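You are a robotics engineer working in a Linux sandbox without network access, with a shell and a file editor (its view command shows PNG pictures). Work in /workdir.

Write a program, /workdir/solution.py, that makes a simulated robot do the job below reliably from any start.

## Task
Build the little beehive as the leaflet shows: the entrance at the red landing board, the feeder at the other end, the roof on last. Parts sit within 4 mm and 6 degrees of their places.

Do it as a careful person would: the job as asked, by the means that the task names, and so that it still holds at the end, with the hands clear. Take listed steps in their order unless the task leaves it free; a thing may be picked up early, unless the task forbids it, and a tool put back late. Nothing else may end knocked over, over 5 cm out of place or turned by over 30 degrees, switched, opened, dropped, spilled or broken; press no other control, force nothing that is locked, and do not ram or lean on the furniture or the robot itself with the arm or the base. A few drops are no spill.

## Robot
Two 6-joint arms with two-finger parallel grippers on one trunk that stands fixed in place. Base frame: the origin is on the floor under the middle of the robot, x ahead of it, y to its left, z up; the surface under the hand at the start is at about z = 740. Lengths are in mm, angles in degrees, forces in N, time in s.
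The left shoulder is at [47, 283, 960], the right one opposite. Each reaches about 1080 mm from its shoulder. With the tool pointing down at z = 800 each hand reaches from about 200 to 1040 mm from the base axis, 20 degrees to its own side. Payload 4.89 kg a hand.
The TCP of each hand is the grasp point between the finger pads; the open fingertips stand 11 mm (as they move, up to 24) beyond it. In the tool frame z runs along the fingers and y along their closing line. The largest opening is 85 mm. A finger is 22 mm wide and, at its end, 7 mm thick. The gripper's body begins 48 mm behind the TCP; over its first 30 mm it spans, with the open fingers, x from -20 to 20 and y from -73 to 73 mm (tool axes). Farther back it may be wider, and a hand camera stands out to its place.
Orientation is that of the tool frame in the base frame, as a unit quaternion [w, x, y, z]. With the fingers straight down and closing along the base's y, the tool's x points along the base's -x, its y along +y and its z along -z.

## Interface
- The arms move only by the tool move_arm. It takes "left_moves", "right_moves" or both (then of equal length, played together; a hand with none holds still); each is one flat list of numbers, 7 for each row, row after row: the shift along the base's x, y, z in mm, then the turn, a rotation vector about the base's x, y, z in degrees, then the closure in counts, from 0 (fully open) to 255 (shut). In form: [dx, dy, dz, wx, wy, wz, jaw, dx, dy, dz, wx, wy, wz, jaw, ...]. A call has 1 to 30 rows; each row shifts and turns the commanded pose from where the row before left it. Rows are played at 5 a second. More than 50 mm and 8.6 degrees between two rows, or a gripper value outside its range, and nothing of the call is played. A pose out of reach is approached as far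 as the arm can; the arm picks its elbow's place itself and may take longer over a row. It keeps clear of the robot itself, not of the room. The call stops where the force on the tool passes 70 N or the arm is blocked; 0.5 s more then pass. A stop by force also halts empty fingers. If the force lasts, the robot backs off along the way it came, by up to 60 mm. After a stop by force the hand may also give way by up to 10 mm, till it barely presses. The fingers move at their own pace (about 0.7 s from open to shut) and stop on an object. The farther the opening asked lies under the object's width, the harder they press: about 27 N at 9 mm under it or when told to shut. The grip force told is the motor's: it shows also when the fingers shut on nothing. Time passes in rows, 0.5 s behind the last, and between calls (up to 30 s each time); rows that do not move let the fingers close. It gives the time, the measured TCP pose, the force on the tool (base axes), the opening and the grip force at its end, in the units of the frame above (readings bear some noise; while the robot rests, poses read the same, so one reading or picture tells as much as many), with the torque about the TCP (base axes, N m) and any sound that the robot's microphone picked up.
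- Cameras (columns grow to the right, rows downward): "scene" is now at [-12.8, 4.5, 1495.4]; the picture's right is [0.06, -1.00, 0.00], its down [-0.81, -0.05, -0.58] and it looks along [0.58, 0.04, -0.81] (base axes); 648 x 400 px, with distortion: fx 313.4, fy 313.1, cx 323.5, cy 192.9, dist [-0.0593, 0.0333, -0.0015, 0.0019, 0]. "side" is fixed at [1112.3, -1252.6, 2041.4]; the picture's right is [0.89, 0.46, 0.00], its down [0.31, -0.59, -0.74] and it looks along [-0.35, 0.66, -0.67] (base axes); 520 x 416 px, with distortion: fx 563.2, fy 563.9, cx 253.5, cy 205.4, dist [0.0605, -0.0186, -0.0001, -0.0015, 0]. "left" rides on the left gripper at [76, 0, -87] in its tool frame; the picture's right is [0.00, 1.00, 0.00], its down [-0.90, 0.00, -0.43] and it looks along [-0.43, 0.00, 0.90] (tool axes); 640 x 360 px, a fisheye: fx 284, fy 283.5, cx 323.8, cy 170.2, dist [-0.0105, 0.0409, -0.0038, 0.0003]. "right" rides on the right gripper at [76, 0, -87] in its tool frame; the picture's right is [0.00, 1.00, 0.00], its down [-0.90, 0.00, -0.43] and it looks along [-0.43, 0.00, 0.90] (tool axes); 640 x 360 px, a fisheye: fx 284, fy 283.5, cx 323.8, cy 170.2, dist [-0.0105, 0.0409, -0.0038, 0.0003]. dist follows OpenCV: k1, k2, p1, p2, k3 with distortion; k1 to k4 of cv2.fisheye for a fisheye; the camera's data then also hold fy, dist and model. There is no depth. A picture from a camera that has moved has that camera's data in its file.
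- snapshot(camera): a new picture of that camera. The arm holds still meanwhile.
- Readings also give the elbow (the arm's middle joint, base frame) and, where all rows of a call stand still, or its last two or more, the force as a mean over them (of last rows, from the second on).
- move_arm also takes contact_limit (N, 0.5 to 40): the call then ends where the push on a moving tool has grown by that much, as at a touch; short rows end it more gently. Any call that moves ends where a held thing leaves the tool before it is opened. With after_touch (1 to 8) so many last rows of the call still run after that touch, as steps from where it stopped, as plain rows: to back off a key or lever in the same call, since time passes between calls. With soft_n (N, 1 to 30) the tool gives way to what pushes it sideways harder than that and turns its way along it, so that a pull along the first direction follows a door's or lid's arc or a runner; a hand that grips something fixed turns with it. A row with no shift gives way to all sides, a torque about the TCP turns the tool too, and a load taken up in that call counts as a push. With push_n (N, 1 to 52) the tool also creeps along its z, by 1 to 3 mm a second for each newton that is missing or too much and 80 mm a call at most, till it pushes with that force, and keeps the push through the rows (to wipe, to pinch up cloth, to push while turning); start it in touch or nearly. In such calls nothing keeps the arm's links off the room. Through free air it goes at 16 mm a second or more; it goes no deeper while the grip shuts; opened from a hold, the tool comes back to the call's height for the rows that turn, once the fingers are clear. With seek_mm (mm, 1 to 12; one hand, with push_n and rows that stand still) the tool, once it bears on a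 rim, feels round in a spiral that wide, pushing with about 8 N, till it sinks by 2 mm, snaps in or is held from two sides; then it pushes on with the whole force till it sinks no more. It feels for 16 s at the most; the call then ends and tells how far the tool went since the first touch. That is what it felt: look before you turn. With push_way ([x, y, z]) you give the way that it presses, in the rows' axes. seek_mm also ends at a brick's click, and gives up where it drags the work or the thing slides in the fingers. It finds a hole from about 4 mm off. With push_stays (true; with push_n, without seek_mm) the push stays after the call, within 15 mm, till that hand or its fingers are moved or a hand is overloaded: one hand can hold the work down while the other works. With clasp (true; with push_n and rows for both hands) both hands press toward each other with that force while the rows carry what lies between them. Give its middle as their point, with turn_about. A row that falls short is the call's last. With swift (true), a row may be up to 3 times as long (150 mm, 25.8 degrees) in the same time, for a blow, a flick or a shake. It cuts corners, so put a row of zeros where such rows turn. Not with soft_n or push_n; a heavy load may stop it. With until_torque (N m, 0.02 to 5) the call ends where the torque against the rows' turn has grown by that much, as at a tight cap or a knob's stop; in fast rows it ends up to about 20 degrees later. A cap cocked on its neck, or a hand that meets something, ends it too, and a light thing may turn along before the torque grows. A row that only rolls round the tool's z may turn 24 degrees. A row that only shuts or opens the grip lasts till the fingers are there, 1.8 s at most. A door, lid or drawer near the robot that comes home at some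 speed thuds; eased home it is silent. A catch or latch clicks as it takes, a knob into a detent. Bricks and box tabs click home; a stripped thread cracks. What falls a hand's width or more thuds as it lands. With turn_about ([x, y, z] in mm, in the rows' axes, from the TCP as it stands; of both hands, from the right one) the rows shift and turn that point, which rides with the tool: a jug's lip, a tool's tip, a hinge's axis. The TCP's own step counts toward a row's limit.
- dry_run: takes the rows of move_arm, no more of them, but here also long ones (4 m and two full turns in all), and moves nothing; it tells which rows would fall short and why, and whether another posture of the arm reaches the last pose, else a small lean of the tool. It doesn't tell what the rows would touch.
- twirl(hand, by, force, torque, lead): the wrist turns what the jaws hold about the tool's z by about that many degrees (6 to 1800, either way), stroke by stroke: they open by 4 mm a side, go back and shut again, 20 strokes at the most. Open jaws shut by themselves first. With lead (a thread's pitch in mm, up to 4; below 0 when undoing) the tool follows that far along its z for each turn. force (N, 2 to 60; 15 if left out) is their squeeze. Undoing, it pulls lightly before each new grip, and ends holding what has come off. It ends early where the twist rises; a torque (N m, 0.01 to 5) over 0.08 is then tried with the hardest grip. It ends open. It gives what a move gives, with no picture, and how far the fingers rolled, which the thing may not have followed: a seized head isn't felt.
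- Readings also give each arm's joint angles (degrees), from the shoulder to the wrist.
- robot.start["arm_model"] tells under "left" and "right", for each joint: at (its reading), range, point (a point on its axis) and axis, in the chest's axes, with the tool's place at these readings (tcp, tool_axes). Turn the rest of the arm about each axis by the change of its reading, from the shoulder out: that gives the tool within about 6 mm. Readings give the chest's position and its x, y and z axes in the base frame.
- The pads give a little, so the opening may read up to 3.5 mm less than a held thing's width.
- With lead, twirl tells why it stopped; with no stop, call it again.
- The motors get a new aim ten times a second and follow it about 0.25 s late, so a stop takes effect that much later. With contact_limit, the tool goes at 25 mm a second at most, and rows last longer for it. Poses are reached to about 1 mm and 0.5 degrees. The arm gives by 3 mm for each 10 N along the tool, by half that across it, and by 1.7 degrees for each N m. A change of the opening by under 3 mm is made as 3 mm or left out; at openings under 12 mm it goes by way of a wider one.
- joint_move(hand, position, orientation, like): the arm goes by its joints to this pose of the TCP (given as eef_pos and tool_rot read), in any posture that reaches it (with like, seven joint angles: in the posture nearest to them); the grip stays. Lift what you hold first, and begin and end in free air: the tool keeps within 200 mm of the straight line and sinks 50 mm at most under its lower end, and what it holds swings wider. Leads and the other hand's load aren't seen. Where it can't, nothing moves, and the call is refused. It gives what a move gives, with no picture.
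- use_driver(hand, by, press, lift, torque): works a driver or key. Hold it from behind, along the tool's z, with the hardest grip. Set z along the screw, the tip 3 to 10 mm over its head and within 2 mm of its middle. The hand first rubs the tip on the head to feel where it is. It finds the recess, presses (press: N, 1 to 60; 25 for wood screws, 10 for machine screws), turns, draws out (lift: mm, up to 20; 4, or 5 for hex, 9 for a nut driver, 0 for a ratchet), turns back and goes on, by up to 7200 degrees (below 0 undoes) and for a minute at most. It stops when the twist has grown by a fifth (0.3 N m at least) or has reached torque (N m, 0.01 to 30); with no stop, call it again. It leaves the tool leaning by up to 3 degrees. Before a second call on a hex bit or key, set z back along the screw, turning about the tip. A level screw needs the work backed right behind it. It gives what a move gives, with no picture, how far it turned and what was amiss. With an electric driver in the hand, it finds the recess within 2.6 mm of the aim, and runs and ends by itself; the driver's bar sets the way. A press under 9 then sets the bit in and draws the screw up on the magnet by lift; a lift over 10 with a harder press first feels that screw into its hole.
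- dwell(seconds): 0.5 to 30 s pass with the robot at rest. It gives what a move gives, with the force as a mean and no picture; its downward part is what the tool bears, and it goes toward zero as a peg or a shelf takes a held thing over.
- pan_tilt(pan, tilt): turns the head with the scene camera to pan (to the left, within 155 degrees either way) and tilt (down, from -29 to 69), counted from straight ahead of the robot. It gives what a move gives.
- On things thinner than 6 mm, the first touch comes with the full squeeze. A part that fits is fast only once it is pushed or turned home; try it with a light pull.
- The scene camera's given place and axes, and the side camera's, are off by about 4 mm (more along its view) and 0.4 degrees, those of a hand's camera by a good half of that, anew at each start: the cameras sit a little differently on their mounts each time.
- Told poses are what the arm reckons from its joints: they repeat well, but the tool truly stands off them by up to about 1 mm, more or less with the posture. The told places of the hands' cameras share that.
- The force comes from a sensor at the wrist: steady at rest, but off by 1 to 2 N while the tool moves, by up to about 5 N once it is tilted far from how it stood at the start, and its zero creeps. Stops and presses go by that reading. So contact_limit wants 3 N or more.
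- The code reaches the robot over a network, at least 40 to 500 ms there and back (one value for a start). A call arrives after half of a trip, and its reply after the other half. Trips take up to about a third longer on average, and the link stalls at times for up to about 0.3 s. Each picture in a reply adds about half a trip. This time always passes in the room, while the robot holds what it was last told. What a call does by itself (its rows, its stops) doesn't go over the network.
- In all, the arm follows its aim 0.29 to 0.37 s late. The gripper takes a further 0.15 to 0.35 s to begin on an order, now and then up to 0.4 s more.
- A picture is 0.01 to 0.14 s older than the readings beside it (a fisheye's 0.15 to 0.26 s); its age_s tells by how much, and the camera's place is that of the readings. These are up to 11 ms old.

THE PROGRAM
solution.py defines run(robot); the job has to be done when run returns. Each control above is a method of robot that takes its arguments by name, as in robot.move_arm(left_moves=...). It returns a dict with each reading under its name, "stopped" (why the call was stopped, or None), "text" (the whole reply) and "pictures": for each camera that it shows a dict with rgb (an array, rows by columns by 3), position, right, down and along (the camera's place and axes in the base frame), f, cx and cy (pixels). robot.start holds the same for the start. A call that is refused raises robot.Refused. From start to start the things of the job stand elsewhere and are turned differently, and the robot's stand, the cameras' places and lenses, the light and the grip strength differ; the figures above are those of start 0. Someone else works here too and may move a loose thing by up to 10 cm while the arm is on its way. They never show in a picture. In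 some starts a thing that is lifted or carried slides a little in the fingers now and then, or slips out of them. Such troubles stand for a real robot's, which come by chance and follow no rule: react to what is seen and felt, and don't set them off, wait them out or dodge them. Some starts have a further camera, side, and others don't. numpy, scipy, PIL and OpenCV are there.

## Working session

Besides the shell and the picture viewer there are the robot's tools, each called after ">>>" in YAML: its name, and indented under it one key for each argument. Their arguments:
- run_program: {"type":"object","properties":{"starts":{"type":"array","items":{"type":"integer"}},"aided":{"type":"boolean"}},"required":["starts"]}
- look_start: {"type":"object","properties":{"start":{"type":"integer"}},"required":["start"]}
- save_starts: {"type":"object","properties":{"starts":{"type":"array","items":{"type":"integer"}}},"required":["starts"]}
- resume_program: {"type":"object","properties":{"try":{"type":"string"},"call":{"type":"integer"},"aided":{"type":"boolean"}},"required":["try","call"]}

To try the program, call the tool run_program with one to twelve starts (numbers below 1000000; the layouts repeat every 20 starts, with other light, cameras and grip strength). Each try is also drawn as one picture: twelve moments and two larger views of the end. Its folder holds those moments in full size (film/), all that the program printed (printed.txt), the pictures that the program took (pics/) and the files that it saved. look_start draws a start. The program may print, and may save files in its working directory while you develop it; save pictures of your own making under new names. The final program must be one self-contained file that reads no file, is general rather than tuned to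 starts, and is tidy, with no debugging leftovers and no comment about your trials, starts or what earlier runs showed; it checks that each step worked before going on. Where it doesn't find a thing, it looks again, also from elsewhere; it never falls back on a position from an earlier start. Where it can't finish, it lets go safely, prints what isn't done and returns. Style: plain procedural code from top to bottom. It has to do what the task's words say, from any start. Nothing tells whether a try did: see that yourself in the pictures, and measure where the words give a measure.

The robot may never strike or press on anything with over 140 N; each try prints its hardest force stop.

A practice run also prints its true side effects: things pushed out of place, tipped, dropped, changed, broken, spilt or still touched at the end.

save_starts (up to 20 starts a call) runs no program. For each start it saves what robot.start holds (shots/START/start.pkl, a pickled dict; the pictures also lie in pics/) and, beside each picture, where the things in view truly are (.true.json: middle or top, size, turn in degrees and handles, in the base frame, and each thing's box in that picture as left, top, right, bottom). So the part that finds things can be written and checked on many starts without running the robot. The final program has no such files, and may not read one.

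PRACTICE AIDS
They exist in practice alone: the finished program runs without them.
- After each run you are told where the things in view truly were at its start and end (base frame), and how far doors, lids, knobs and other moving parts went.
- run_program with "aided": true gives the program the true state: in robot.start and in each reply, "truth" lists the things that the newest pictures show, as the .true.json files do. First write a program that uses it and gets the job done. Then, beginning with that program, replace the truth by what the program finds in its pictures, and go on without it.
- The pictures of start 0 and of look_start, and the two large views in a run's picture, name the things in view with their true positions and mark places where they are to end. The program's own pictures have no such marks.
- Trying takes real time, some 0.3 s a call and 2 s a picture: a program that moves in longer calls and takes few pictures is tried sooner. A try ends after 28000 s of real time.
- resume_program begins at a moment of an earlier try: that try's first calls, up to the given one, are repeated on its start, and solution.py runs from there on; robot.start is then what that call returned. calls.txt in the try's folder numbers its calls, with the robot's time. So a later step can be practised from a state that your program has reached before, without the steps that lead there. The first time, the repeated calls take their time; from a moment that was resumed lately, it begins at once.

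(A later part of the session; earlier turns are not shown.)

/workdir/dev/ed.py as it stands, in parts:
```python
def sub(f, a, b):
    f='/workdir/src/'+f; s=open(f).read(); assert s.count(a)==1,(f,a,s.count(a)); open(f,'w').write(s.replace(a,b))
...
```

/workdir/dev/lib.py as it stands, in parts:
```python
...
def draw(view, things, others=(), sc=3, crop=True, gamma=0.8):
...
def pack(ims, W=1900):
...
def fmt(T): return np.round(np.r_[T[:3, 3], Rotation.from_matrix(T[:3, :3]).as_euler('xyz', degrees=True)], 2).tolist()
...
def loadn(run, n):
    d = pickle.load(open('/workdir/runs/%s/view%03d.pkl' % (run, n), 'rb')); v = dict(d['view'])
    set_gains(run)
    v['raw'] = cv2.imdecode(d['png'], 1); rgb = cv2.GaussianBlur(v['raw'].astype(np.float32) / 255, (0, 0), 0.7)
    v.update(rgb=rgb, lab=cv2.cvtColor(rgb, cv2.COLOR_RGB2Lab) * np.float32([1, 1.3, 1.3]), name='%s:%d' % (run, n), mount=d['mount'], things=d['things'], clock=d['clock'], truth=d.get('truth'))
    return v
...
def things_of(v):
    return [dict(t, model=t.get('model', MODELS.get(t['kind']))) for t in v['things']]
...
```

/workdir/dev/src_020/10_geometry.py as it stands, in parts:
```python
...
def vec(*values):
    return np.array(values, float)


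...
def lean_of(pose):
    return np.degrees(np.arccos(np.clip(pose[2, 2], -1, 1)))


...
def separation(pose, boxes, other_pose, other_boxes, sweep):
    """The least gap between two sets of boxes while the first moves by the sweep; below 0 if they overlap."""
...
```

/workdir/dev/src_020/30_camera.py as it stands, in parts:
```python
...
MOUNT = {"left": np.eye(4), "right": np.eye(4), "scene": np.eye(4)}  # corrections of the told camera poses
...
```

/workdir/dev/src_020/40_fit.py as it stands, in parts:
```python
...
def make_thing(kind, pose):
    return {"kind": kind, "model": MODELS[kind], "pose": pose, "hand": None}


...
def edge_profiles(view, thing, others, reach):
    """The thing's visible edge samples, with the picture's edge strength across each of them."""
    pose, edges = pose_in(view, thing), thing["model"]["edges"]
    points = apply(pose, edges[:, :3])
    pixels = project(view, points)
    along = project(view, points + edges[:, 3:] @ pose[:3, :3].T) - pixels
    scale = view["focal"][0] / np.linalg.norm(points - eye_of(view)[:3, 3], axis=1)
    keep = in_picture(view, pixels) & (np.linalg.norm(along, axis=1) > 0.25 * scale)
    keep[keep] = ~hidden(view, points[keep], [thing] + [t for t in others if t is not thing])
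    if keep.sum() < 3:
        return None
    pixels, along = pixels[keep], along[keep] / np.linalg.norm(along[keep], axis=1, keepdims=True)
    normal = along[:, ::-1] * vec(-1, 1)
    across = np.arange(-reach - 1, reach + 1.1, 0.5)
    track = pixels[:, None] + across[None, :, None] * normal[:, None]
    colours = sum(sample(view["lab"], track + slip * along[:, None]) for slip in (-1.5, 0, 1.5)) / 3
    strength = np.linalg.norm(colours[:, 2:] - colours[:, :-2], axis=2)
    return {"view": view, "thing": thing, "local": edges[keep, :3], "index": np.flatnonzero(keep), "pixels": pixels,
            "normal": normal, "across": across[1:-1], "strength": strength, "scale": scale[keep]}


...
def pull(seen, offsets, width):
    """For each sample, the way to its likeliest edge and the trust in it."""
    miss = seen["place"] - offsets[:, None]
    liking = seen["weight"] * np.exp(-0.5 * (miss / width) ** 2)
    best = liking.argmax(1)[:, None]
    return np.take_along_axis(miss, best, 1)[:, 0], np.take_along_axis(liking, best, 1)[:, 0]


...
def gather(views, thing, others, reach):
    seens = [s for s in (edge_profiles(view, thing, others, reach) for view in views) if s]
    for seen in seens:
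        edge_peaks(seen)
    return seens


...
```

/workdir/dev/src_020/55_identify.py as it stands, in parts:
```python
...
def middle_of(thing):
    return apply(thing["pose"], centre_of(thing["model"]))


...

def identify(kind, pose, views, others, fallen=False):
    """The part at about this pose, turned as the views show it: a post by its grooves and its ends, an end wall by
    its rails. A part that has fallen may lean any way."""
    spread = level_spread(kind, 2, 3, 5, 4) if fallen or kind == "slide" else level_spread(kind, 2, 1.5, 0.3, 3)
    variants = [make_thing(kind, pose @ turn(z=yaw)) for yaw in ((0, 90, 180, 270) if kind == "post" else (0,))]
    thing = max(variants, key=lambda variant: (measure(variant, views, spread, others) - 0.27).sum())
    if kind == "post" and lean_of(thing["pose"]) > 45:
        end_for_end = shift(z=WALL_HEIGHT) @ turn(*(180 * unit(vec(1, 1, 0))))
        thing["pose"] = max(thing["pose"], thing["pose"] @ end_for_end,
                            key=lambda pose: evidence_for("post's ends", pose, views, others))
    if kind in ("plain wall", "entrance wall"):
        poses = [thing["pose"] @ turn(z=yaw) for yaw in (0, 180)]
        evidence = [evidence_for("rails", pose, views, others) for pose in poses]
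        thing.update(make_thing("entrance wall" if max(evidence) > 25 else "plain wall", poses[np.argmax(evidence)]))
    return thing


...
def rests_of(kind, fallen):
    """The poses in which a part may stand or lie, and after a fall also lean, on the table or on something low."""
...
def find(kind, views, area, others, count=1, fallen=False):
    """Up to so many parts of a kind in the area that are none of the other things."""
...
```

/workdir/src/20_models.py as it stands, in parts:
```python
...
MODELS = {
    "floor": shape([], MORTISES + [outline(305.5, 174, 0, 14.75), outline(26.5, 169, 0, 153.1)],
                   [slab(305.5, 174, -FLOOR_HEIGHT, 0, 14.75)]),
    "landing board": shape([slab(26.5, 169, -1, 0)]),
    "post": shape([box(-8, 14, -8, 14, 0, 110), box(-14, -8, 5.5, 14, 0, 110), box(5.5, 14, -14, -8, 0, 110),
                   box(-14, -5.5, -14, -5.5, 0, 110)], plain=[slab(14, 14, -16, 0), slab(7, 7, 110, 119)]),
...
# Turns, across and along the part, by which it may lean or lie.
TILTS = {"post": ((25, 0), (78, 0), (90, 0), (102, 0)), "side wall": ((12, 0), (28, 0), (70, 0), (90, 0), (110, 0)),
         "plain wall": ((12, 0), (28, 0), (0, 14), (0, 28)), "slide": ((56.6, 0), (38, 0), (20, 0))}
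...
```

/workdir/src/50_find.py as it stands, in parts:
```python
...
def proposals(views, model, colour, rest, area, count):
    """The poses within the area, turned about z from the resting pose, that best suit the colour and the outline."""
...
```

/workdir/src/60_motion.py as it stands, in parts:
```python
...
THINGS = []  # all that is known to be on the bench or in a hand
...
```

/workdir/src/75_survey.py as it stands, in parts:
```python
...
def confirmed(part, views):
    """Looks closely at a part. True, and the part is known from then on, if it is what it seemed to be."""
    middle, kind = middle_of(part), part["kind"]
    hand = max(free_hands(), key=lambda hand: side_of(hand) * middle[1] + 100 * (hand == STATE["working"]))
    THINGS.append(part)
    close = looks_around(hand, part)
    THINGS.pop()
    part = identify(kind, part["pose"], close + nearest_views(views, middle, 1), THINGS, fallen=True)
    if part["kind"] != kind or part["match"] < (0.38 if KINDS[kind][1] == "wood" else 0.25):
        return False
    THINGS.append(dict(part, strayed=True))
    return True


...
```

```bash
cd /workdir; cat dev/tail.py; cat dev/t49.py; cat dev/lib.py; cat dev/build.sh; cat dev/ed.py; cat dev/ev.py
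```

```text
# ---- development hooks
import pickle as _pk, time as _time, traceback as _tb
np.set_printoptions(suppress=True, precision=2, linewidth=170)
def fmt(T): return np.round(np.r_[T[:3, 3], Rotation.from_matrix(T[:3, :3]).as_euler('xyz', degrees=True)], 1).tolist()
def _r(v, n=1): return np.round(np.array(v, float), n).tolist()
_LOG = open('log.txt', 'a'); _D = [0]; _N = [0]; _C = [0]; _T0 = _time.time()
def log(*a): print('%6.1f' % STATE.get('reading', {}).get('clock', 0), ' ' * _D[0], *a, file=_LOG, flush=True)
_look = look
_TR = [None]
def look(hand):
    r = STATE["robot"].snapshot(camera=hand); _TR[0] = r.get('truth')
    v = make_view(hand, r["pictures"][hand], STATE["reading"][hand + "_eef_pos"], grip_width(hand)); _C[0] += 1
    _N[0] += 1
    keep = {k: v[k] for k in ('camera', 'told', 'tool', 'opening', 'focal', 'centre', 'dist', 'fisheye')}
    _pk.dump(dict(view=keep, png=cv2.imencode('.png', v['raw'])[1], mount=dict(MOUNT), gains=dict(GAINS), things=[{k: t[k] for k in t if k != 'model' or t['model'] is not MODELS.get(t['kind'])} for t in THINGS], clock=STATE['reading'].get('clock'), truth=_TR[0]), open('view%03d.pkl' % _N[0], 'wb'))
    v['n'] = _N[0]
    p = held_by(hand); x = ''
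    if p and _TR[0]:
        P = tool_pose(hand) @ p['pose']; c = apply(P, centre_of(p['model'])); t = min(_TR[0], key=lambda t: np.linalg.norm(c - t['centre']))
        x = 'TRUE %s off %s yaw %s tilt %s' % (t['name'], _r(t['centre'] - c), _r(wrap(t['yaw'] - yaw_of(P))), t['tilt'])
    log('LOOK', _N[0], hand, x)
    return v
_make_view = make_view
def make_view(camera, picture, *a, **k):
    v = _make_view(camera, picture, *a, **k); v['raw'] = picture['rgb']; return v
_call = call; _A = [None]
def call(name, **a):
    for h in HANDS:
        if h + '_moves' in a:
            _A[0] = tool_pose(h)
            for r in np.reshape(a[h + '_moves'], (-1, 7)):
                p = _A[0][:3, 3] + r[:3]; _A[0] = turn(*r[3:6]) @ _A[0]; _A[0][:3, 3] = p
    st = _call(name, **a); _C[0] += 1
    for h in HANDS:
        if h + '_moves' in a:
            R = STATE['reading']; T = tool_pose(h); A = _A[0]
            log('.', _C[0], h[0], len(a[h + '_moves']) // 7, 'cl%s' % a['contact_limit'] if 'contact_limit' in a else '', _r(T[:3, 3]), 'err', _r(T[:3, 3] - A[:3, 3]), _r(step_of(T @ inv(A))[3:]), 'F', _r(felt(h)), _r(R[h + '_ft_torque'], 2), 'w', _r(grip_width(h)), _r(R[h + '_grip_force'], 0),
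                ('STOP ' + str(st).replace('the force on the tool changed by as much as was asked; the commanded pose now lies on the', '').replace('stopped in ', '')[:(30 if 'as was asked' in str(st) else 300)]) if st else ('SHORT ' + R['text'][R['text'].find('out of reach'):][:200].replace('\n', ' ') if 'out of reach' in R['text'] else ''), *[l[:200] for l in R['text'].split('\n') if 'sound' in l.lower() or 'hear' in l.lower()])
    return st
_fit = fit
def fit(thing, views, spread, others=(), pivot=np.eye(4), search=True):
    p = thing['pose']; s = _fit(thing, views, spread, others, pivot, search)
    if not _Q[0]: log('fit', thing['kind'], thing['hand'] or '', 'd', _r(step_of(inv(p @ pivot) @ thing['pose'] @ pivot), 2), 'sup %.2f n %d' % (s.mean(), len(s)), fmt(thing['pose']))
    return s
_Q = [0]
def _short(x):
    if isinstance(x, dict): return x.get('kind', 'view') + (str(fmt(x['pose'])) + ('m%.2f' % x['match'] if 'match' in x else '') if 'kind' in x else '') if 'width' not in x else 'grip' + str(fmt(x['pose']))
    if isinstance(x, np.ndarray): return str(fmt(x)) if x.shape == (4, 4) else str(_r(x)) if x.size < 8 else 'array'
    if isinstance(x, (list, tuple)): return '(' + ', '.join(_short(i) for i in x[:6]) + ')'
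    if isinstance(x, float): return '%.2f' % x
    return str(x)
def _wrap(name, quiet=False, args=True):
    if name not in globals(): return
    f = globals()[name]
    def g(*a, **k):
        log('>', name, _short(a[:3]) if args else ''); _D[0] += 1; _Q[0] += quiet
        try: r = f(*a, **k)
        finally: _D[0] -= 1; _Q[0] -= quiet
        log('<', name, _short(r), *([_short(a[name == 'take'])] if name in ('sits', 'take', 'confirmed') else []))
        return r
    globals()[name] = g
for _n in 'fit_part take lower let_go sits park survey search_for lose put_back measure_hive deliver sight confirmed'.split(): _wrap(_n)
_bf = best_fit
def best_fit(thing, poses, views, spread, pivot=np.eye(4)):
    _Q[0] += 1
    try: r = _bf(thing, poses, views, spread, pivot)
    finally: _Q[0] -= 1
    log('best', thing['kind'], thing['hand'] or '', len(poses), 'd', _r(step_of(inv(thing['pose'] @ pivot) @ r[1] @ pivot), 1), 'sup %.2f' % r[0])
    return r
for _n in 'find find_leaflet find_floor find_post_rack'.split(): _wrap(_n, True, False)
_wrap('choose', args=False)
_wic = way_is_clear
def way_is_clear(*a):
    r = _wic(*a); _C[0] += 1
    if not r: log('DRY-F', a[0], fmt(a[1]), fmt(a[2]))
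    return r
_ho = off_seat
def off_seat(*a):
    r = _ho(*a); log('height %.2f lean %.1f' % r); return r
_run = run
def run(robot):
    try: _run(robot)
    except Exception: log(_tb.format_exc()); raise
    finally: log('END real %.0f cpu %.0f' % (_time.time() - _T0, _time.process_time()))
# candidates inspected by confirmed(): features of true and false ones
import os; os.environ['OMP_NUM_THREADS']=os.environ['OPENBLAS_NUM_THREADS']='1'
exec(open('/workdir/dev/lib.py').read())
import re
cv2.setNumThreads(1)
NAME={'post':'post','side wall':'side wall','plain wall':'plain','entrance wall':'entrance wall','slide':'slide','feeder':'feeder','frame':'frame','crown board':'crown','cork':'cork','roof':'roof'}
def cases(run):
    L=open('/workdir/runs/%s/log.txt'%run).read().split('\n'); out=[]; kind=None; ns=[]
    for l in L:
        m=re.search(r'> search_for \(([a-z ]+)',l)
        if m: kind=m[1]
        if '< search_for' in l: kind=None
        if '< find' in l: ns=[]
        m=re.search(r'LOOK (\d+)',l)
        if m: ns.append(int(m[1]))
        if kind and re.match(r'\s*[\d.]+\s+fit '+kind,l) and ns: out.append((run,kind,ns[-4:])); ns=[]
    return out
def groups(thing,views,others):
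    seens=gather(views,thing,others,4)
    if not seens: return [0,0,0],[0,0,0]
    sup=np.concatenate([pull(s,np.zeros(len(s['local'])),.8)[1] for s in seens]); ax=np.abs(np.vstack([thing['model']['edges'][s['index'],3:] for s in seens])).argmax(1)
    return [sup[ax==i].sum()/(3+(ax==i).sum()) for i in range(3)],[int((ax==i).sum()) for i in range(3)]
def one(c):
    run,kind,ns=c; vs=[loadn(run,n) for n in ns]; MOUNT.update(vs[-1]['mount']); th=things_of(vs[-1]); part=th.pop()
    if part['kind']!=kind: return None
    vs=[v for v in vs if len(v['things'])==len(th)+1]
    t=identify(kind,part['pose'],vs,th,fallen=True); cc=middle_of(t)
    tr=[x for v in vs for x in v['truth'] or [] if NAME[kind] in x['name']]
    d=min([np.linalg.norm(cc-x['centre']) for x in tr],default=999)
    g,n=groups(t,vs,th)
    return run,ns[-1],kind,len(vs),d,t['match'],g,n,colour_share(t,KINDS[kind][1],vs,th),cc,lean_of(t['pose'])
if __name__=='__main__':
    from multiprocessing import Pool
    runs=[os.path.basename(p) for a in sys.argv[1:] for p in sorted(glob.glob('/workdir/runs/'+a))]
    R=[r for r in Pool().map(one,[c for r in runs for c in cases(r)]) if r]; pickle.dump(R,open('/tmp/t49.pkl','wb'))
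    for r in sorted(R,key=lambda r:(r[2],r[4]>6,-r[5])):
        if r[4]<6 or r[5]>.33: print(r[0][:3]+r[0][9:],r[1],r[2],'d%.0f m%.2f'%r[4:6],np.round(r[6],2),'c%.2f'%r[8],r[9].round(),'%.0f'%r[10])
import glob, pickle, sys
for _f in sorted(glob.glob('/workdir/src/*.py')):
    exec(compile(open(_f).read(), _f, 'exec'))
def qpose(st, h):
    q = st[h+'_tool_rot']; T = shift(*st[h+'_eef_pos']); T[:3, :3] = Rotation.from_quat([q[1], q[2], q[3], q[0]]).as_matrix(); return T
def loadv(f, h=None):
    d = pickle.load(open(f, 'rb')); st = d['state']
    if h is None: h = min(('left', 'right'), key=lambda h: np.linalg.norm(np.array(st[h+'_eef_pos'])-d['pic']['position']))
    v = make_view(h, d['pic'], st[h+'_eef_pos'], st[h+'_grip_width']); v['raw'] = d['pic']['rgb']; v['name'] = f.split('/')[-1][:-4]; v['state'] = st
    return v
def draw(view, things, others=(), sc=3, crop=True, gamma=0.8):
    raw = view.get('raw', (view['rgb']*255).astype(np.uint8))
    im = cv2.resize((255*(raw[:, :, ::-1]/255.)**gamma).astype(np.uint8), None, fx=sc, fy=sc, interpolation=cv2.INTER_CUBIC)
    allp = []
    for t in things:
        for s in gather([view], t, list(things)+list(others), 4):
            miss, trust = pull(s, np.zeros(len(s['local'])), 0.8)
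            for p, tr in zip(s['pixels'], trust):
                q = (p+.5)*sc-.5; allp.append(q)
                cv2.circle(im, (int(q[0]*16), int(q[1]*16)), 16, (255, 255, 0) if tr > .25 else (255, 0, 255), -1, cv2.LINE_AA, 4)
    if crop and allp:
        a = np.maximum(np.min(allp, 0)-25, 0).astype(int); b = (np.max(allp, 0)+25).astype(int)
        im = im[a[1]:b[1], a[0]:b[0]]
    im = im[::-1, ::-1].copy() if view['fisheye'] else im.copy()
    cv2.putText(im, view.get('name', ''), (3, 14), 0, .5, (0, 255, 255), 1)
    return im
def pack(ims, W=1900):
    rows = [[]]
    for i in ims:
        if i.shape[1] > W: i = i[:, :W-2]
        if sum(k.shape[1]+2 for k in rows[-1])+i.shape[1]+2 > W: rows.append([])
        rows[-1].append(i)
    out = []
    for l in rows:
        if not l: continue
        H = max(i.shape[0] for i in l); r = np.hstack([cv2.copyMakeBorder(i, 0, H-i.shape[0]+2, 0, 2, 0) for i in l]); out.append(r)
    W = max(r.shape[1] for r in out)
    return np.vstack([cv2.copyMakeBorder(r, 0, 0, 0, W-r.shape[1], 0) for r in out])
def ortho(view, pose, ra, rb, sc=4, grid=10, gamma=.7):
    s = np.arange(ra[0], ra[1], 1/sc); t = np.arange(rb[1], rb[0], -1/sc)
    P = np.stack(np.broadcast_arrays(s[None, :], t[:, None], 0.), -1)
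    uv = project(view, apply(pose, P)).astype(np.float32)
    raw = view.get('raw', (view['rgb']*255).astype(np.uint8))
    im = cv2.remap((255*(raw[:, :, ::-1]/255.)**gamma).astype(np.uint8), uv[..., 0], uv[..., 1], cv2.INTER_CUBIC)
    ov = im.copy()
    for v in np.arange(np.ceil(ra[0]/grid)*grid, ra[1], grid):
        x = int(round((v-ra[0])*sc)); cv2.line(ov, (x, 0), (x, im.shape[0]), (255, 255, 0), 1)
    for v in np.arange(np.ceil(rb[0]/grid)*grid, rb[1], grid):
        y = int(round((rb[1]-v)*sc)); cv2.line(ov, (0, y), (im.shape[1], y), (255, 255, 0), 1)
    im = cv2.addWeighted(im, .78, ov, .22, 0)
    lab = grid*max(1, int(np.ceil(36/(grid*sc))))
    for v in np.arange(np.ceil(ra[0]/lab)*lab, ra[1], lab): cv2.putText(im, '%d' % v, (int((v-ra[0])*sc)-8, 10), 0, .35, (0, 255, 255), 1)
    for v in np.arange(np.ceil(rb[0]/lab)*lab, rb[1], lab): cv2.putText(im, '%d' % v, (0, int((rb[1]-v)*sc)+4), 0, .35, (0, 255, 255), 1)
    return im
def fmt(T): return np.round(np.r_[T[:3, 3], Rotation.from_matrix(T[:3, :3]).as_euler('xyz', degrees=True)], 2).tolist()
np.set_printoptions(suppress=True, precision=2, linewidth=170)
def dimfit(builder, dims, groups, free, its=4, others=()):
    """groups: (views, pose, hand, spread); builder(dims) -> model; fits the dims named in free"""
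    things = [dict(kind='x', model=builder(dims), pose=g[1], hand=g[2]) for g in groups]
    for it in range(its):
        m0 = builder(dims); 
        for t in things: t['model'] = m0
        dE = []
        for k in free:
            d = dict(dims); d[k] += 1e-4; e = builder(d)['edges']
            if e.shape != m0['edges'].shape:
                d[k] -= 2e-4; e = builder(d)['edges']; dE.append(-(e[:, :3]-m0['edges'][:, :3])/1e-4)
            else: dE.append((e[:, :3]-m0['edges'][:, :3])/1e-4)
        terms = []; n = len(free)+6*len(things)
        for i, (t, g) in enumerate(zip(things, groups)):
            if it == 0: fit(t, g[0], g[3], list(things)+list(others))
            for s in gather(g[0], t, list(things)+list(others), 6):
                J = np.zeros((len(s['local']), n)); J[:, len(free)+6*i:len(free)+6*i+6] = offset_slopes(s, np.eye(4))
                for j, de in enumerate(dE):
                    s2 = dict(s); s2['local'] = s['local']+.05*de[s['index']]
                    J[:, j] = edge_offsets(s2, pose_in(s['view'], t), eye_of(s['view']))/.05
                terms.append((s, J))
        sp = np.r_[np.full(len(free), 3.), np.ravel([np.maximum(g[3], 1e-3) for g in groups])]; x = np.zeros(n)
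        for _ in range(8):
            A, b = np.diag(sp**-2), -x/sp**2
            for s, J in terms:
                miss, tr = pull(s, J@x, [2.5, 1.5, 1, 1, 1, 1, 1, 1][it]); A = A+(J.T*tr)@J; b = b+(J.T*tr)@miss
            x = x+np.linalg.solve(A, b)
        for j, k in enumerate(free): dims[k] += x[j]
        for i, t in enumerate(things): t['pose'] = t['pose']@nudge(x[len(free)+6*i:len(free)+6*i+6])
    sd = np.sqrt(np.diag(np.linalg.inv(A)))*.5
    print({k: '%.2f+-%.2f' % (dims[k], sd[j]) for j, k in enumerate(free)})
    m0 = builder(dims)
    for t in things: t['model'] = m0; print('  pose', fmt(t['pose']))
    return things
OFF={0:(0,0),5:(0,0),16:(0,0),19:(0,0),1:(0,-50),18:(0,-50),2:(-50,-100),7:(-50,-100),17:(-50,-100),3:(-100,0),8:(-100,0),12:(-100,0),4:(100,0),9:(100,0),10:(100,0),14:(100,0),15:(100,0),6:(-50,0),11:(-100,100),13:(-100,100)}
_GR=[None]
def set_gains(run):
    if _GR[0]==run: return
    _GR[0]=run; old=dict(MOUNT)
    try:
        ref=loadn(run,19); MOUNT.update(ref['mount']); vs=[loadn(run,n) for n in range(1,19)]
        for h in HANDS: balance_colours([v for v in vs if v['camera']==h],things_of(ref)[0])
    except FileNotFoundError: pass
    MOUNT.update(old)
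def loadn(run, n):
    d = pickle.load(open('/workdir/runs/%s/view%03d.pkl' % (run, n), 'rb')); v = dict(d['view'])
    set_gains(run)
    v['raw'] = cv2.imdecode(d['png'], 1); rgb = cv2.GaussianBlur(v['raw'].astype(np.float32) / 255, (0, 0), 0.7)
    v.update(rgb=rgb, lab=cv2.cvtColor(rgb, cv2.COLOR_RGB2Lab) * np.float32([1, 1.3, 1.3]), name='%s:%d' % (run, n), mount=d['mount'], things=d['things'], clock=d['clock'], truth=d.get('truth'))
    return v
def ray(v, px):
    px = vec(639-px[0], 359-px[1]); from scipy.optimize import least_squares
    r = least_squares(lambda a: to_pixels(v, vec(a[0], a[1], 1))-px, [0.01, 0.01]).x
    E = eye_of(v); return E[:3, 3], unit(E[:3, :3]@vec(*r, 1))
def onz(v, px, z=740):
    o, d = ray(v, px); return o+d*(z-o[2])/d[2]
def tri(*obs):
    A = np.zeros((3, 3)); b = np.zeros(3)
    for v, px in obs:
        o, d = ray(v, px); M = np.eye(3)-np.outer(d, d); A += M; b += M@o
    return np.linalg.solve(A, b)
def things_of(v):
    return [dict(t, model=t.get('model', MODELS.get(t['kind']))) for t in v['things']]
class FakeRobot: pass
def fake(start):
    r = FakeRobot(); r.start = pickle.load(open('/workdir/shots/%d/start.pkl' % (start % 20), 'rb')); begin(r); return r
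def topmap(things, centre, half=220, sc=2, extra=()):
    im = np.full((int(2*half*sc),)*2+(3,), 255, np.uint8)
    def px(P): return np.c_[(half-(P[:, 1]-centre[1]))*sc, (half-(P[:, 0]-centre[0]))*sc].astype(np.int32)
    cols = {'slide': (0, 0, 255), 'feeder': (0, 160, 0), 'leaflet': (128, 128, 128), 'side wall': (255, 0, 0), 'floor': (0, 120, 200)}
    for pose, boxes, c in [(t['pose'], t['model']['boxes'], cols.get(t['kind'], (60, 80, 100))) for t in things if t['kind'] != 'table' and not t['hand']]+[(p, b, (255, 0, 255)) for p, b in extra]:
        for b in boxes: cv2.polylines(im, [cv2.convexHull(px(apply(pose, corners_of(b[None]))))], True, c, 1, cv2.LINE_AA)
    return im
def why(pose, opening, obstacles):
    b = hand_boxes(opening)
    return [(t['kind'], round(g, 1), round(g2, 1)) for t in obstacles for g, g2 in [(clearance(pose, b, [t], -45*pose[:3, 2]), clearance(pose, b, [t], (0, 0, 200)))] if min(g, g2) < 5]
#!/bin/bash
# usage: build.sh [extra files...]; with none, the final program
cd /workdir; cat src/*.py "$@" > solution.py; python -m py_compile solution.py && wc -l solution.py
def sub(f, a, b):
    f='/workdir/src/'+f; s=open(f).read(); assert s.count(a)==1,(f,a,s.count(a)); open(f,'w').write(s.replace(a,b))
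def func(f, name, new):
    """replace the def (up to the next top-level blank pair)"""
    f='/workdir/src/'+f; s=open(f).read(); i=s.index('def %s('%name); j=s.find('\n\n\n',i); j=len(s) if j<0 else j+3
    open(f,'w').write(s[:i]+(new.strip('\n')+'\n\n\n' if new else '')+s[j:])
import sys,re
# events of a run: retries, losses, loose fits adopted
for run in sys.argv[1:]:
    L=open('/workdir/runs/%s/log.txt'%run).read().split('\n'); print('#',run,L[-2][7:]); out=[]; cur=None
    for i,l in enumerate(L):
        t=l[7:].strip()
        if t.startswith('> fit_part'): cur=[t[12:].split(',')[0]+'@'+l[:6].strip()]; out.append(cur)
        if cur is None: cur=['pre']; out.append(cur)
        if t.startswith('height'): cur.append('h%.1f'%float(t.split()[1])+('/%s'%t.split()[3] if len(t.split())>3 and float(t.split()[3])>1.5 else ''))
        elif t.startswith('DROP'): cur.append('DROP')
        elif t.startswith('< confirmed False'): cur.append('unconf')
        elif t.startswith('< choose None'): cur.append('NOOPT')
        elif t.startswith('> lose'): cur.append('LOSE')
        elif t.startswith('> put_back'): cur.append('PUTBACK')
        elif re.match(r'< (take|sits|sight|lower|search_for) False',t): cur.append(t.split()[1].upper()+'-F')
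        elif 'SHORT' in t: cur.append('SHORT')
        elif 'STOP' in t and ' cl' not in t[:20]: cur.append('STOP(%s)'%t.split('STOP')[1][:70])
    print(' | '.join(' '.join(c) for c in out))
```

```bash
cd /workdir; ls runs | tail -15; R=$(ls -d runs/021*63*); echo $R; grep -n -E "search_for|confirmed|< find|LOOK" $R/log.txt | sed -n 20,70p | cut -c1-260; cat dev/t34.py | head -50
```

```text
020_start6
020_start7
020_start9
021_start60
021_start61
021_start62
021_start63
021_start64
021_start66
021_start67
021_start69
021_start71
021_start73
021_start78
021_start79
runs/021_start63
63:  82.9   < find_leaflet (leaflet[608.9, 46.1, 743.3, -29.8, 0.1, -84.4]m0.42)
65:  82.9   < find (post[269.7, 14.2, 757.6, -0.1, 0.1, -90.1]m0.56, post[269.5, 130.4, 757.4, -0.1, 0.2, -91.0]m0.55, post[269.4, -44.1, 757.6, -0.2, -0.2, -89.5]m0.54, post[269.6, 72.1, 757.4, -0.2, 0.1, -91.0]m0.52)
67:  82.9   < find (plain wall[468.1, 387.8, 746.5, -0.4, -0.1, 90.3]m0.57)
69:  82.9   < find (entrance wall[468.4, 248.2, 747.8, -0.1, 0.0, -89.9]m0.53)
71:  82.9   < find (side wall[510.1, 318.2, 746.8, 0.1, -0.0, 89.9]m0.46, side wall[551.4, 318.0, 746.7, 0.4, 0.0, 90.0]m0.45)
73:  82.9   < find (frame[502.0, -332.7, 753.4, -0.0, 0.0, -0.2]m0.66, frame[501.9, -297.2, 753.2, -0.1, -0.1, -0.0]m0.65, frame[501.9, -369.2, 753.1, -0.1, 0.0, -0.1]m0.64, frame[501.9, -260.5, 753.4, 0.0, -0.1, 0.0]m0.62, frame[502.1, -405.6, 752.4, -0.2, 0.
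75:  82.9   < find (feeder[502.2, -225.6, 750.9, 0.4, -0.0, -179.9]m0.56)
77:  82.9   < find (crown board[295.1, -348.3, 739.0, 0.0, -0.1, 86.9]m0.62)
79:  82.9   < find (roof[338.9, 341.3, 739.6, 0.4, 0.0, -91.1]m0.61)
81:  82.9   < find (cork[233.8, -159.2, 739.4, 0.1, 0.1, -170.0]m0.64)
83:  82.9   < find (slide[270.4, -77.7, 758.0, 0.4, -0.4, 0.2]m0.58)
85:  82.9   < find_post_rack (post rack[270.2, -77.0, 757.3, 0.0, -0.0, -90.0]m0.49)
98: 115.3    LOOK 19 left 
110: 128.9      LOOK 20 left TRUE grooved post off [10.2, -24.6, -128.2] yaw 12.3 tilt 15
116: 128.9     > search_for (post, [270.0, 130.6, 901.7, 0.2, 0.1, -90.3])
118: 132.5      LOOK 21 left 
120: 136.8      LOOK 22 left 
122: 141.1      LOOK 23 left 
124: 141.1      < find (post[270.6, -17.4, 760.0, -2.1, 0.2, 2.2]m0.44, post[177.7, -125.9, 748.2, 89.2, -9.4, 179.6]m0.41, post[182.9, 266.8, 763.1, 85.3, -75.5, 4.7]m0.40, post[265.0, 143.1, 755.3, 16.1, 0.6, 23.0]m0.28)
126: 162.4      LOOK 24 left 
128: 167.3      LOOK 25 left 
130: 172.2      LOOK 26 left 
139: 186.4      LOOK 27 right 
141: 191.5      LOOK 28 right 
143: 196.4      LOOK 29 right 
155: 210.8      LOOK 30 left 
157: 215.7      LOOK 31 left 
160: 224.2      LOOK 32 left 
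169: 235.4      LOOK 33 left 
171: 240.3      LOOK 34 left 
173: 245.4      LOOK 35 left 
175: 250.3      LOOK 36 left 
181: 258.3      LOOK 37 left 
183: 261.4      LOOK 38 left 
185: 264.8      LOOK 39 left 
187: 267.9      LOOK 40 left 
192: 275.4      LOOK 41 right 
194: 278.7      LOOK 42 right 
196: 282.2      LOOK 43 right 
198: 285.5      LOOK 44 right 
200: 285.5      < find (post[179.5, 531.5, 763.2, 84.5, -81.9, 5.6]m0.53, post[270.1, -17.3, 758.3, -1.5, -1.0, 0.2]m0.44, post[228.3, -418.6, 776.0, 91.3, -8.8, 86.6]m0.36, post[213.7, -369.9, 789.7, 92.0, 9.5, 86.1]m0.36)
212: 326.8     < search_for True
229: 342.4    LOOK 45 left 
231: 349.6    LOOK 46 left 
238: 356.9    LOOK 47 left 
250: 374.2      LOOK 48 left TRUE grooved post off [-0.1, 0.8, 1.1] yaw 0.0 tilt 1
259: 377.1      LOOK 49 left TRUE grooved post off [-0.2, -2.0, 2.0] yaw 0.0 tilt 1
269: 383.3      LOOK 50 left TRUE grooved post off [-0.2, -1.4, 2.1] yaw 0.0 tilt 1
286: 393.7     LOOK 51 left 
309: 409.0    LOOK 52 left 
321: 426.4      LOOK 53 left TRUE grooved post off [0.4, 0.4, 0.4] yaw 0.2 tilt 1
exec(open('/workdir/dev/fallen.py').read())
way_is_clear=lambda *a: True
take_over=lambda h: None
def one(i):
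    c=CASES[i]; hv=[loadn(c[0],n) for n in range(c[2],c[3])]; vs=[loadn(c[0],n) for n in range(c[3],c[4])]; fake(int(c[0].split('start')[1])); MOUNT.update(hv[0]['mount']); THINGS[:]=things_of(hv[0])
    hive=STATE['hive']=[t for t in THINGS if t['kind']=='floor'][0]; x,y=c[8][:2]
    F=find(c[1],hv,((x-200,x+200),(y-200,y+200),table_height()),THINGS,4,True); s='%d %s tilt %s '%(i,c[1],c[7])
    for k,p in enumerate(F):
        q=identify(p['kind'],p['pose'],vs+hv[:1],THINGS,True); s+='[%.2f>%.2f off %.0f]'%(p['match'],q['match'],np.linalg.norm(middle_of(q)-c[5]))
        if np.linalg.norm(middle_of(q)-c[5])<8: break
    else: return s
    THINGS.append(q); t=time.time()
    for kind,seat in STEPS:
        if kind==c[1]:
            o=choose([q],grips_of(kind),hive,[seat@turn(z=y) for y in FITS[kind][1]],[t for t in THINGS if t['kind']!=kind])
            s+=' | '+('none' if not o else '%s t%.0f'%(o[0][0],lean_of(o[2]['pose']@DOWN)))
    return s+' %.0fs'%(time.time()-t)
if __name__=='__main__':
    from multiprocessing import Pool
    ids=[int(a) for a in sys.argv[1:]] or [i for i,c in enumerate(CASES) if odd(c) and c[1]!='cork' and (c[7]<60 or c[1]=='post')]
    for s in Pool().map(one,ids,1): print(s)
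```

```bash
cd /workdir; cat > /tmp/e.py <<'EOF'
exec(open('/workdir/dev/ed.py').read())
sub('40_fit.py','''"local": edges[keep, :3], "index": np.flatnonzero(keep), "pixels": pixels,
            "normal": normal, "across": across[1:-1], "strength": strength, "scale": scale[keep]}''','''"local": edges[keep, :3], "axis": np.abs(edges[keep, 3:]).argmax(1),
            "pixels": pixels, "normal": normal, "across": across[1:-1], "strength": strength}''')
sub('55_identify.py','''def identify(''','''def weakest_support(thing, views, others):
    """The support of the thing's edges along whichever of its three axes has the least."""
    totals, counts = np.zeros(3), np.full(3, 3.0)
    for seen in gather(views, thing, others, 4):
        totals += np.bincount(seen["axis"], pull(seen, np.zeros(len(seen["axis"])), 0.8)[1], 3)
        counts += np.bincount(seen["axis"], minlength=3)
    return (totals / counts).min()


def identify(''')
sub('75_survey.py','''        return False
    THINGS.append(dict(part, strayed=True))''','''        return False
    if kind == "post" and weakest_support(part, close, THINGS) < 0.24:  # a wooden rim has edges along one way only
        return False
    THINGS.append(dict(part, strayed=True))''')
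sub('20_models.py','"post": ((25, 0), (78, 0)','"post": ((13, 0), (28, 0), (78, 0)')
EOF
python /tmp/e.py; grep -n '"scale"\|\["index"\]\|scale' src/*.py
cat > dev/t50.py <<'EOF'
exec(open('/workdir/dev/lib.py').read())
run='021_start63'
vs=[loadn(run,n) for n in (21,22,23)]; MOUNT.update(vs[0]['mount']); th=things_of(vs[0])
print([ (t['name'],t['centre'],t['tilt'],t['yaw']) for t in vs[1]['truth'] if 'post' in t['name']])
import time; t=time.time()
F=find('post',vs,((70,470),(-70,330),739.5),th,4,True)
for p in F: print(middle_of(p),fmt(p['pose']),lean_of(p['pose']),p['match'],weakest_support(p,vs,th))
print(time.time()-t)
cv2.imwrite('v/a.png',pack([draw(v,F,th,sc=2,crop=False) for v in vs[:2]],2600))
EOF
python dev/t50.py
```

```text
src/40_fit.py:35:    scale = view["focal"][0] / np.linalg.norm(points - eye_of(view)[:3, 3], axis=1)
src/40_fit.py:36:    keep = in_picture(view, pixels) & (np.linalg.norm(along, axis=1) > 0.25 * scale)
src/50_find.py:57:        dx, dy = (cv2.Sobel(lab, -1, *order, scale=0.25) for order in ((0, 1), (1, 0)))
[('grooved post', [280.0, 106.0, 825.0], 15, -78.0), ('grooved post', [270.0, 68.0, 810.0], 4, -91.0), ('grooved post', [270.0, 14.0, 810.0], 0, -90.0), ('grooved post', [270.0, -44.0, 810.0], 0, -90.0)]
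[270.67 -15.96 811.28] [270.5, -18.09, 759.82, -2.36, 0.29, 2.26] 2.375477183989506 0.4371788090660367 0.28694321197483696
[182.93 215.34 763.7 ] [182.88, 266.83, 762.93, 86.57, -75.54, 3.38] 89.14298575453022 0.4291369691031549 0.18380590948835984
[178.13 -74.68 748.49] [177.72, -126.18, 747.98, 89.43, -9.42, 179.64] 89.4384619848375 0.41756859408582914 0.07428675267183062
[358.47  88.89 784.43] [359.09, 37.57, 780.19, 85.23, 7.26, -179.91] 85.27282995789096 0.3291320400175732 0.17291423755841534
15.355447769165039
```

View /workdir/v/a.png

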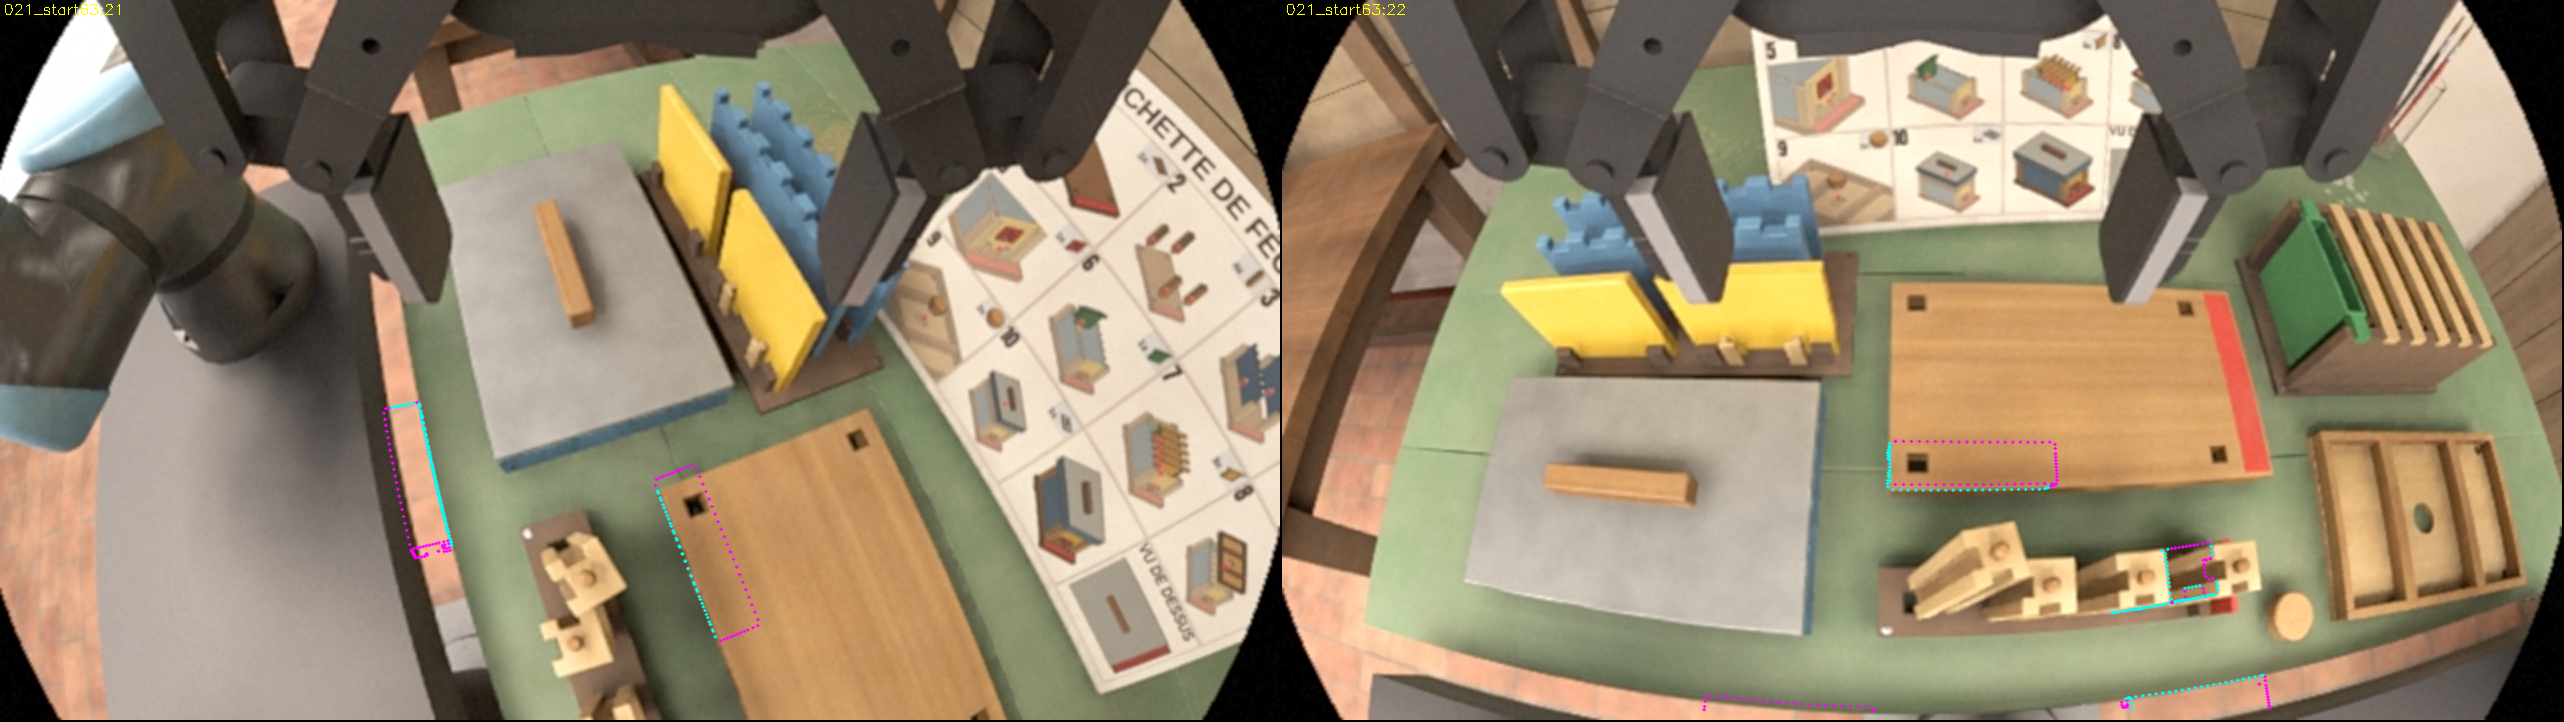

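```bash
cd /workdir; cat > dev/t50.py <<'EOF'
exec(open('/workdir/dev/lib.py').read())
run='021_start63'
vs=[loadn(run,n) for n in (21,22,23)]; MOUNT.update(vs[0]['mount']); th=things_of(vs[0])
area=((70,470),(-70,330),739.5); C=vec(280,106,825)
for rest in rests_of('post',True)[:7]:
    P=proposals(vs,MODELS['post'],'wood',rest,area,10)
    print(fmt(rest))
    for k,(s,p) in enumerate(P):
        t=make_thing('post',p); d=np.linalg.norm(middle_of(t)-C)
        if d<25:
            sep=min(separation(p,t['model']['boxes'],o['pose'],o['model']['boxes'],np.zeros(3)) for o in th if o['kind']=='post')
            q=identify('post',p,vs,th,True)
            sep2=min(separation(q['pose'],t['model']['boxes'],o['pose'],o['model']['boxes'],np.zeros(3)) for o in th if o['kind']=='post')
            print('  ',k,'%.2f'%s,'d%.0f'%d,fmt(p),'sep %.1f'%sep,'->',middle_of(q),'%.0f'%lean_of(q['pose']),'%.2f'%q['match'],'sep %.1f'%sep2)
EOF
python dev/t50.py
```

```text
[0.0, 0.0, 18.0, 0.0, 0.0, 0.0]
   3 0.21 d22 [285.0, 92.5, 757.5, 0.0, 0.0, -70.0] sep -5.5 -> [280.07 104.06 823.66] 13 0.52 sep -7.0
   9 0.10 d20 [277.5, 117.5, 757.5, 0.0, 0.0, 110.0] sep 13.4 -> [277.18 117.06 813.11] 7 0.30 sep 10.7
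[0.0, 0.0, 17.16, 13.0, 0.0, 0.0]
   6 0.15 d18 [280.0, 120.0, 756.66, 13.0, -0.0, 10.95] sep -5.7 -> [278.69 108.22 815.8 ] 16 0.48 sep -7.3
[0.0, 0.0, 28.16, 13.0, 0.0, 0.0]
   1 0.31 d23 [310.0, 97.5, 767.66, 13.0, 0.0, -75.37] sep -5.3 -> [294.01  98.39 822.41] 10 0.31 sep -8.6
   4 0.16 d8 [282.5, 120.0, 767.66, 13.0, 0.0, 5.47] sep -3.9 -> [279.61 106.38 824.92] 15 0.62 sep -5.5
[0.0, 0.0, 39.16, 13.0, 0.0, 0.0]
   0 0.25 d19 [307.5, 102.5, 778.66, 13.0, 0.0, -69.9] sep -6.9 -> [293.54  98.41 823.54] 10 0.31 sep -8.6
   1 0.17 d18 [280.0, 135.0, 778.66, 13.0, 0.0, 5.47] sep 12.7 -> [277.49 122.29 828.63] 14 0.28 sep 10.9
[0.0, 0.0, 17.41, 28.0, 0.0, 0.0]
   9 0.08 d25 [302.5, 122.5, 756.91, 28.0, 0.0, -32.21] sep -15.2 -> [290.79 101.51 804.47] 27 0.17 sep -16.6
[0.0, 0.0, 28.41, 28.0, 0.0, 0.0]
   1 0.23 d20 [275.0, 115.0, 767.91, 28.0, 0.0, -5.18] sep -21.8 -> [271.68  91.06 818.44] 31 0.28 sep -21.7
   4 0.14 d15 [302.5, 120.0, 767.91, 28.0, 0.0, -35.59] sep -16.1 -> [287.94 100.97 812.72] 33 0.15 sep -15.9
[0.0, 0.0, 39.41, 28.0, 0.0, 0.0]
   0 0.23 d16 [270.0, 117.5, 778.91, 28.0, 0.0, 0.0] sep -16.5 -> [270.26  92.68 818.96] 30 0.33 sep -21.3
   4 0.14 d7 [300.0, 125.0, 778.91, 28.0, 0.0, -32.21] sep -12.7 -> [287.95 107.11 822.14] 26 0.19 sep -14.5
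```

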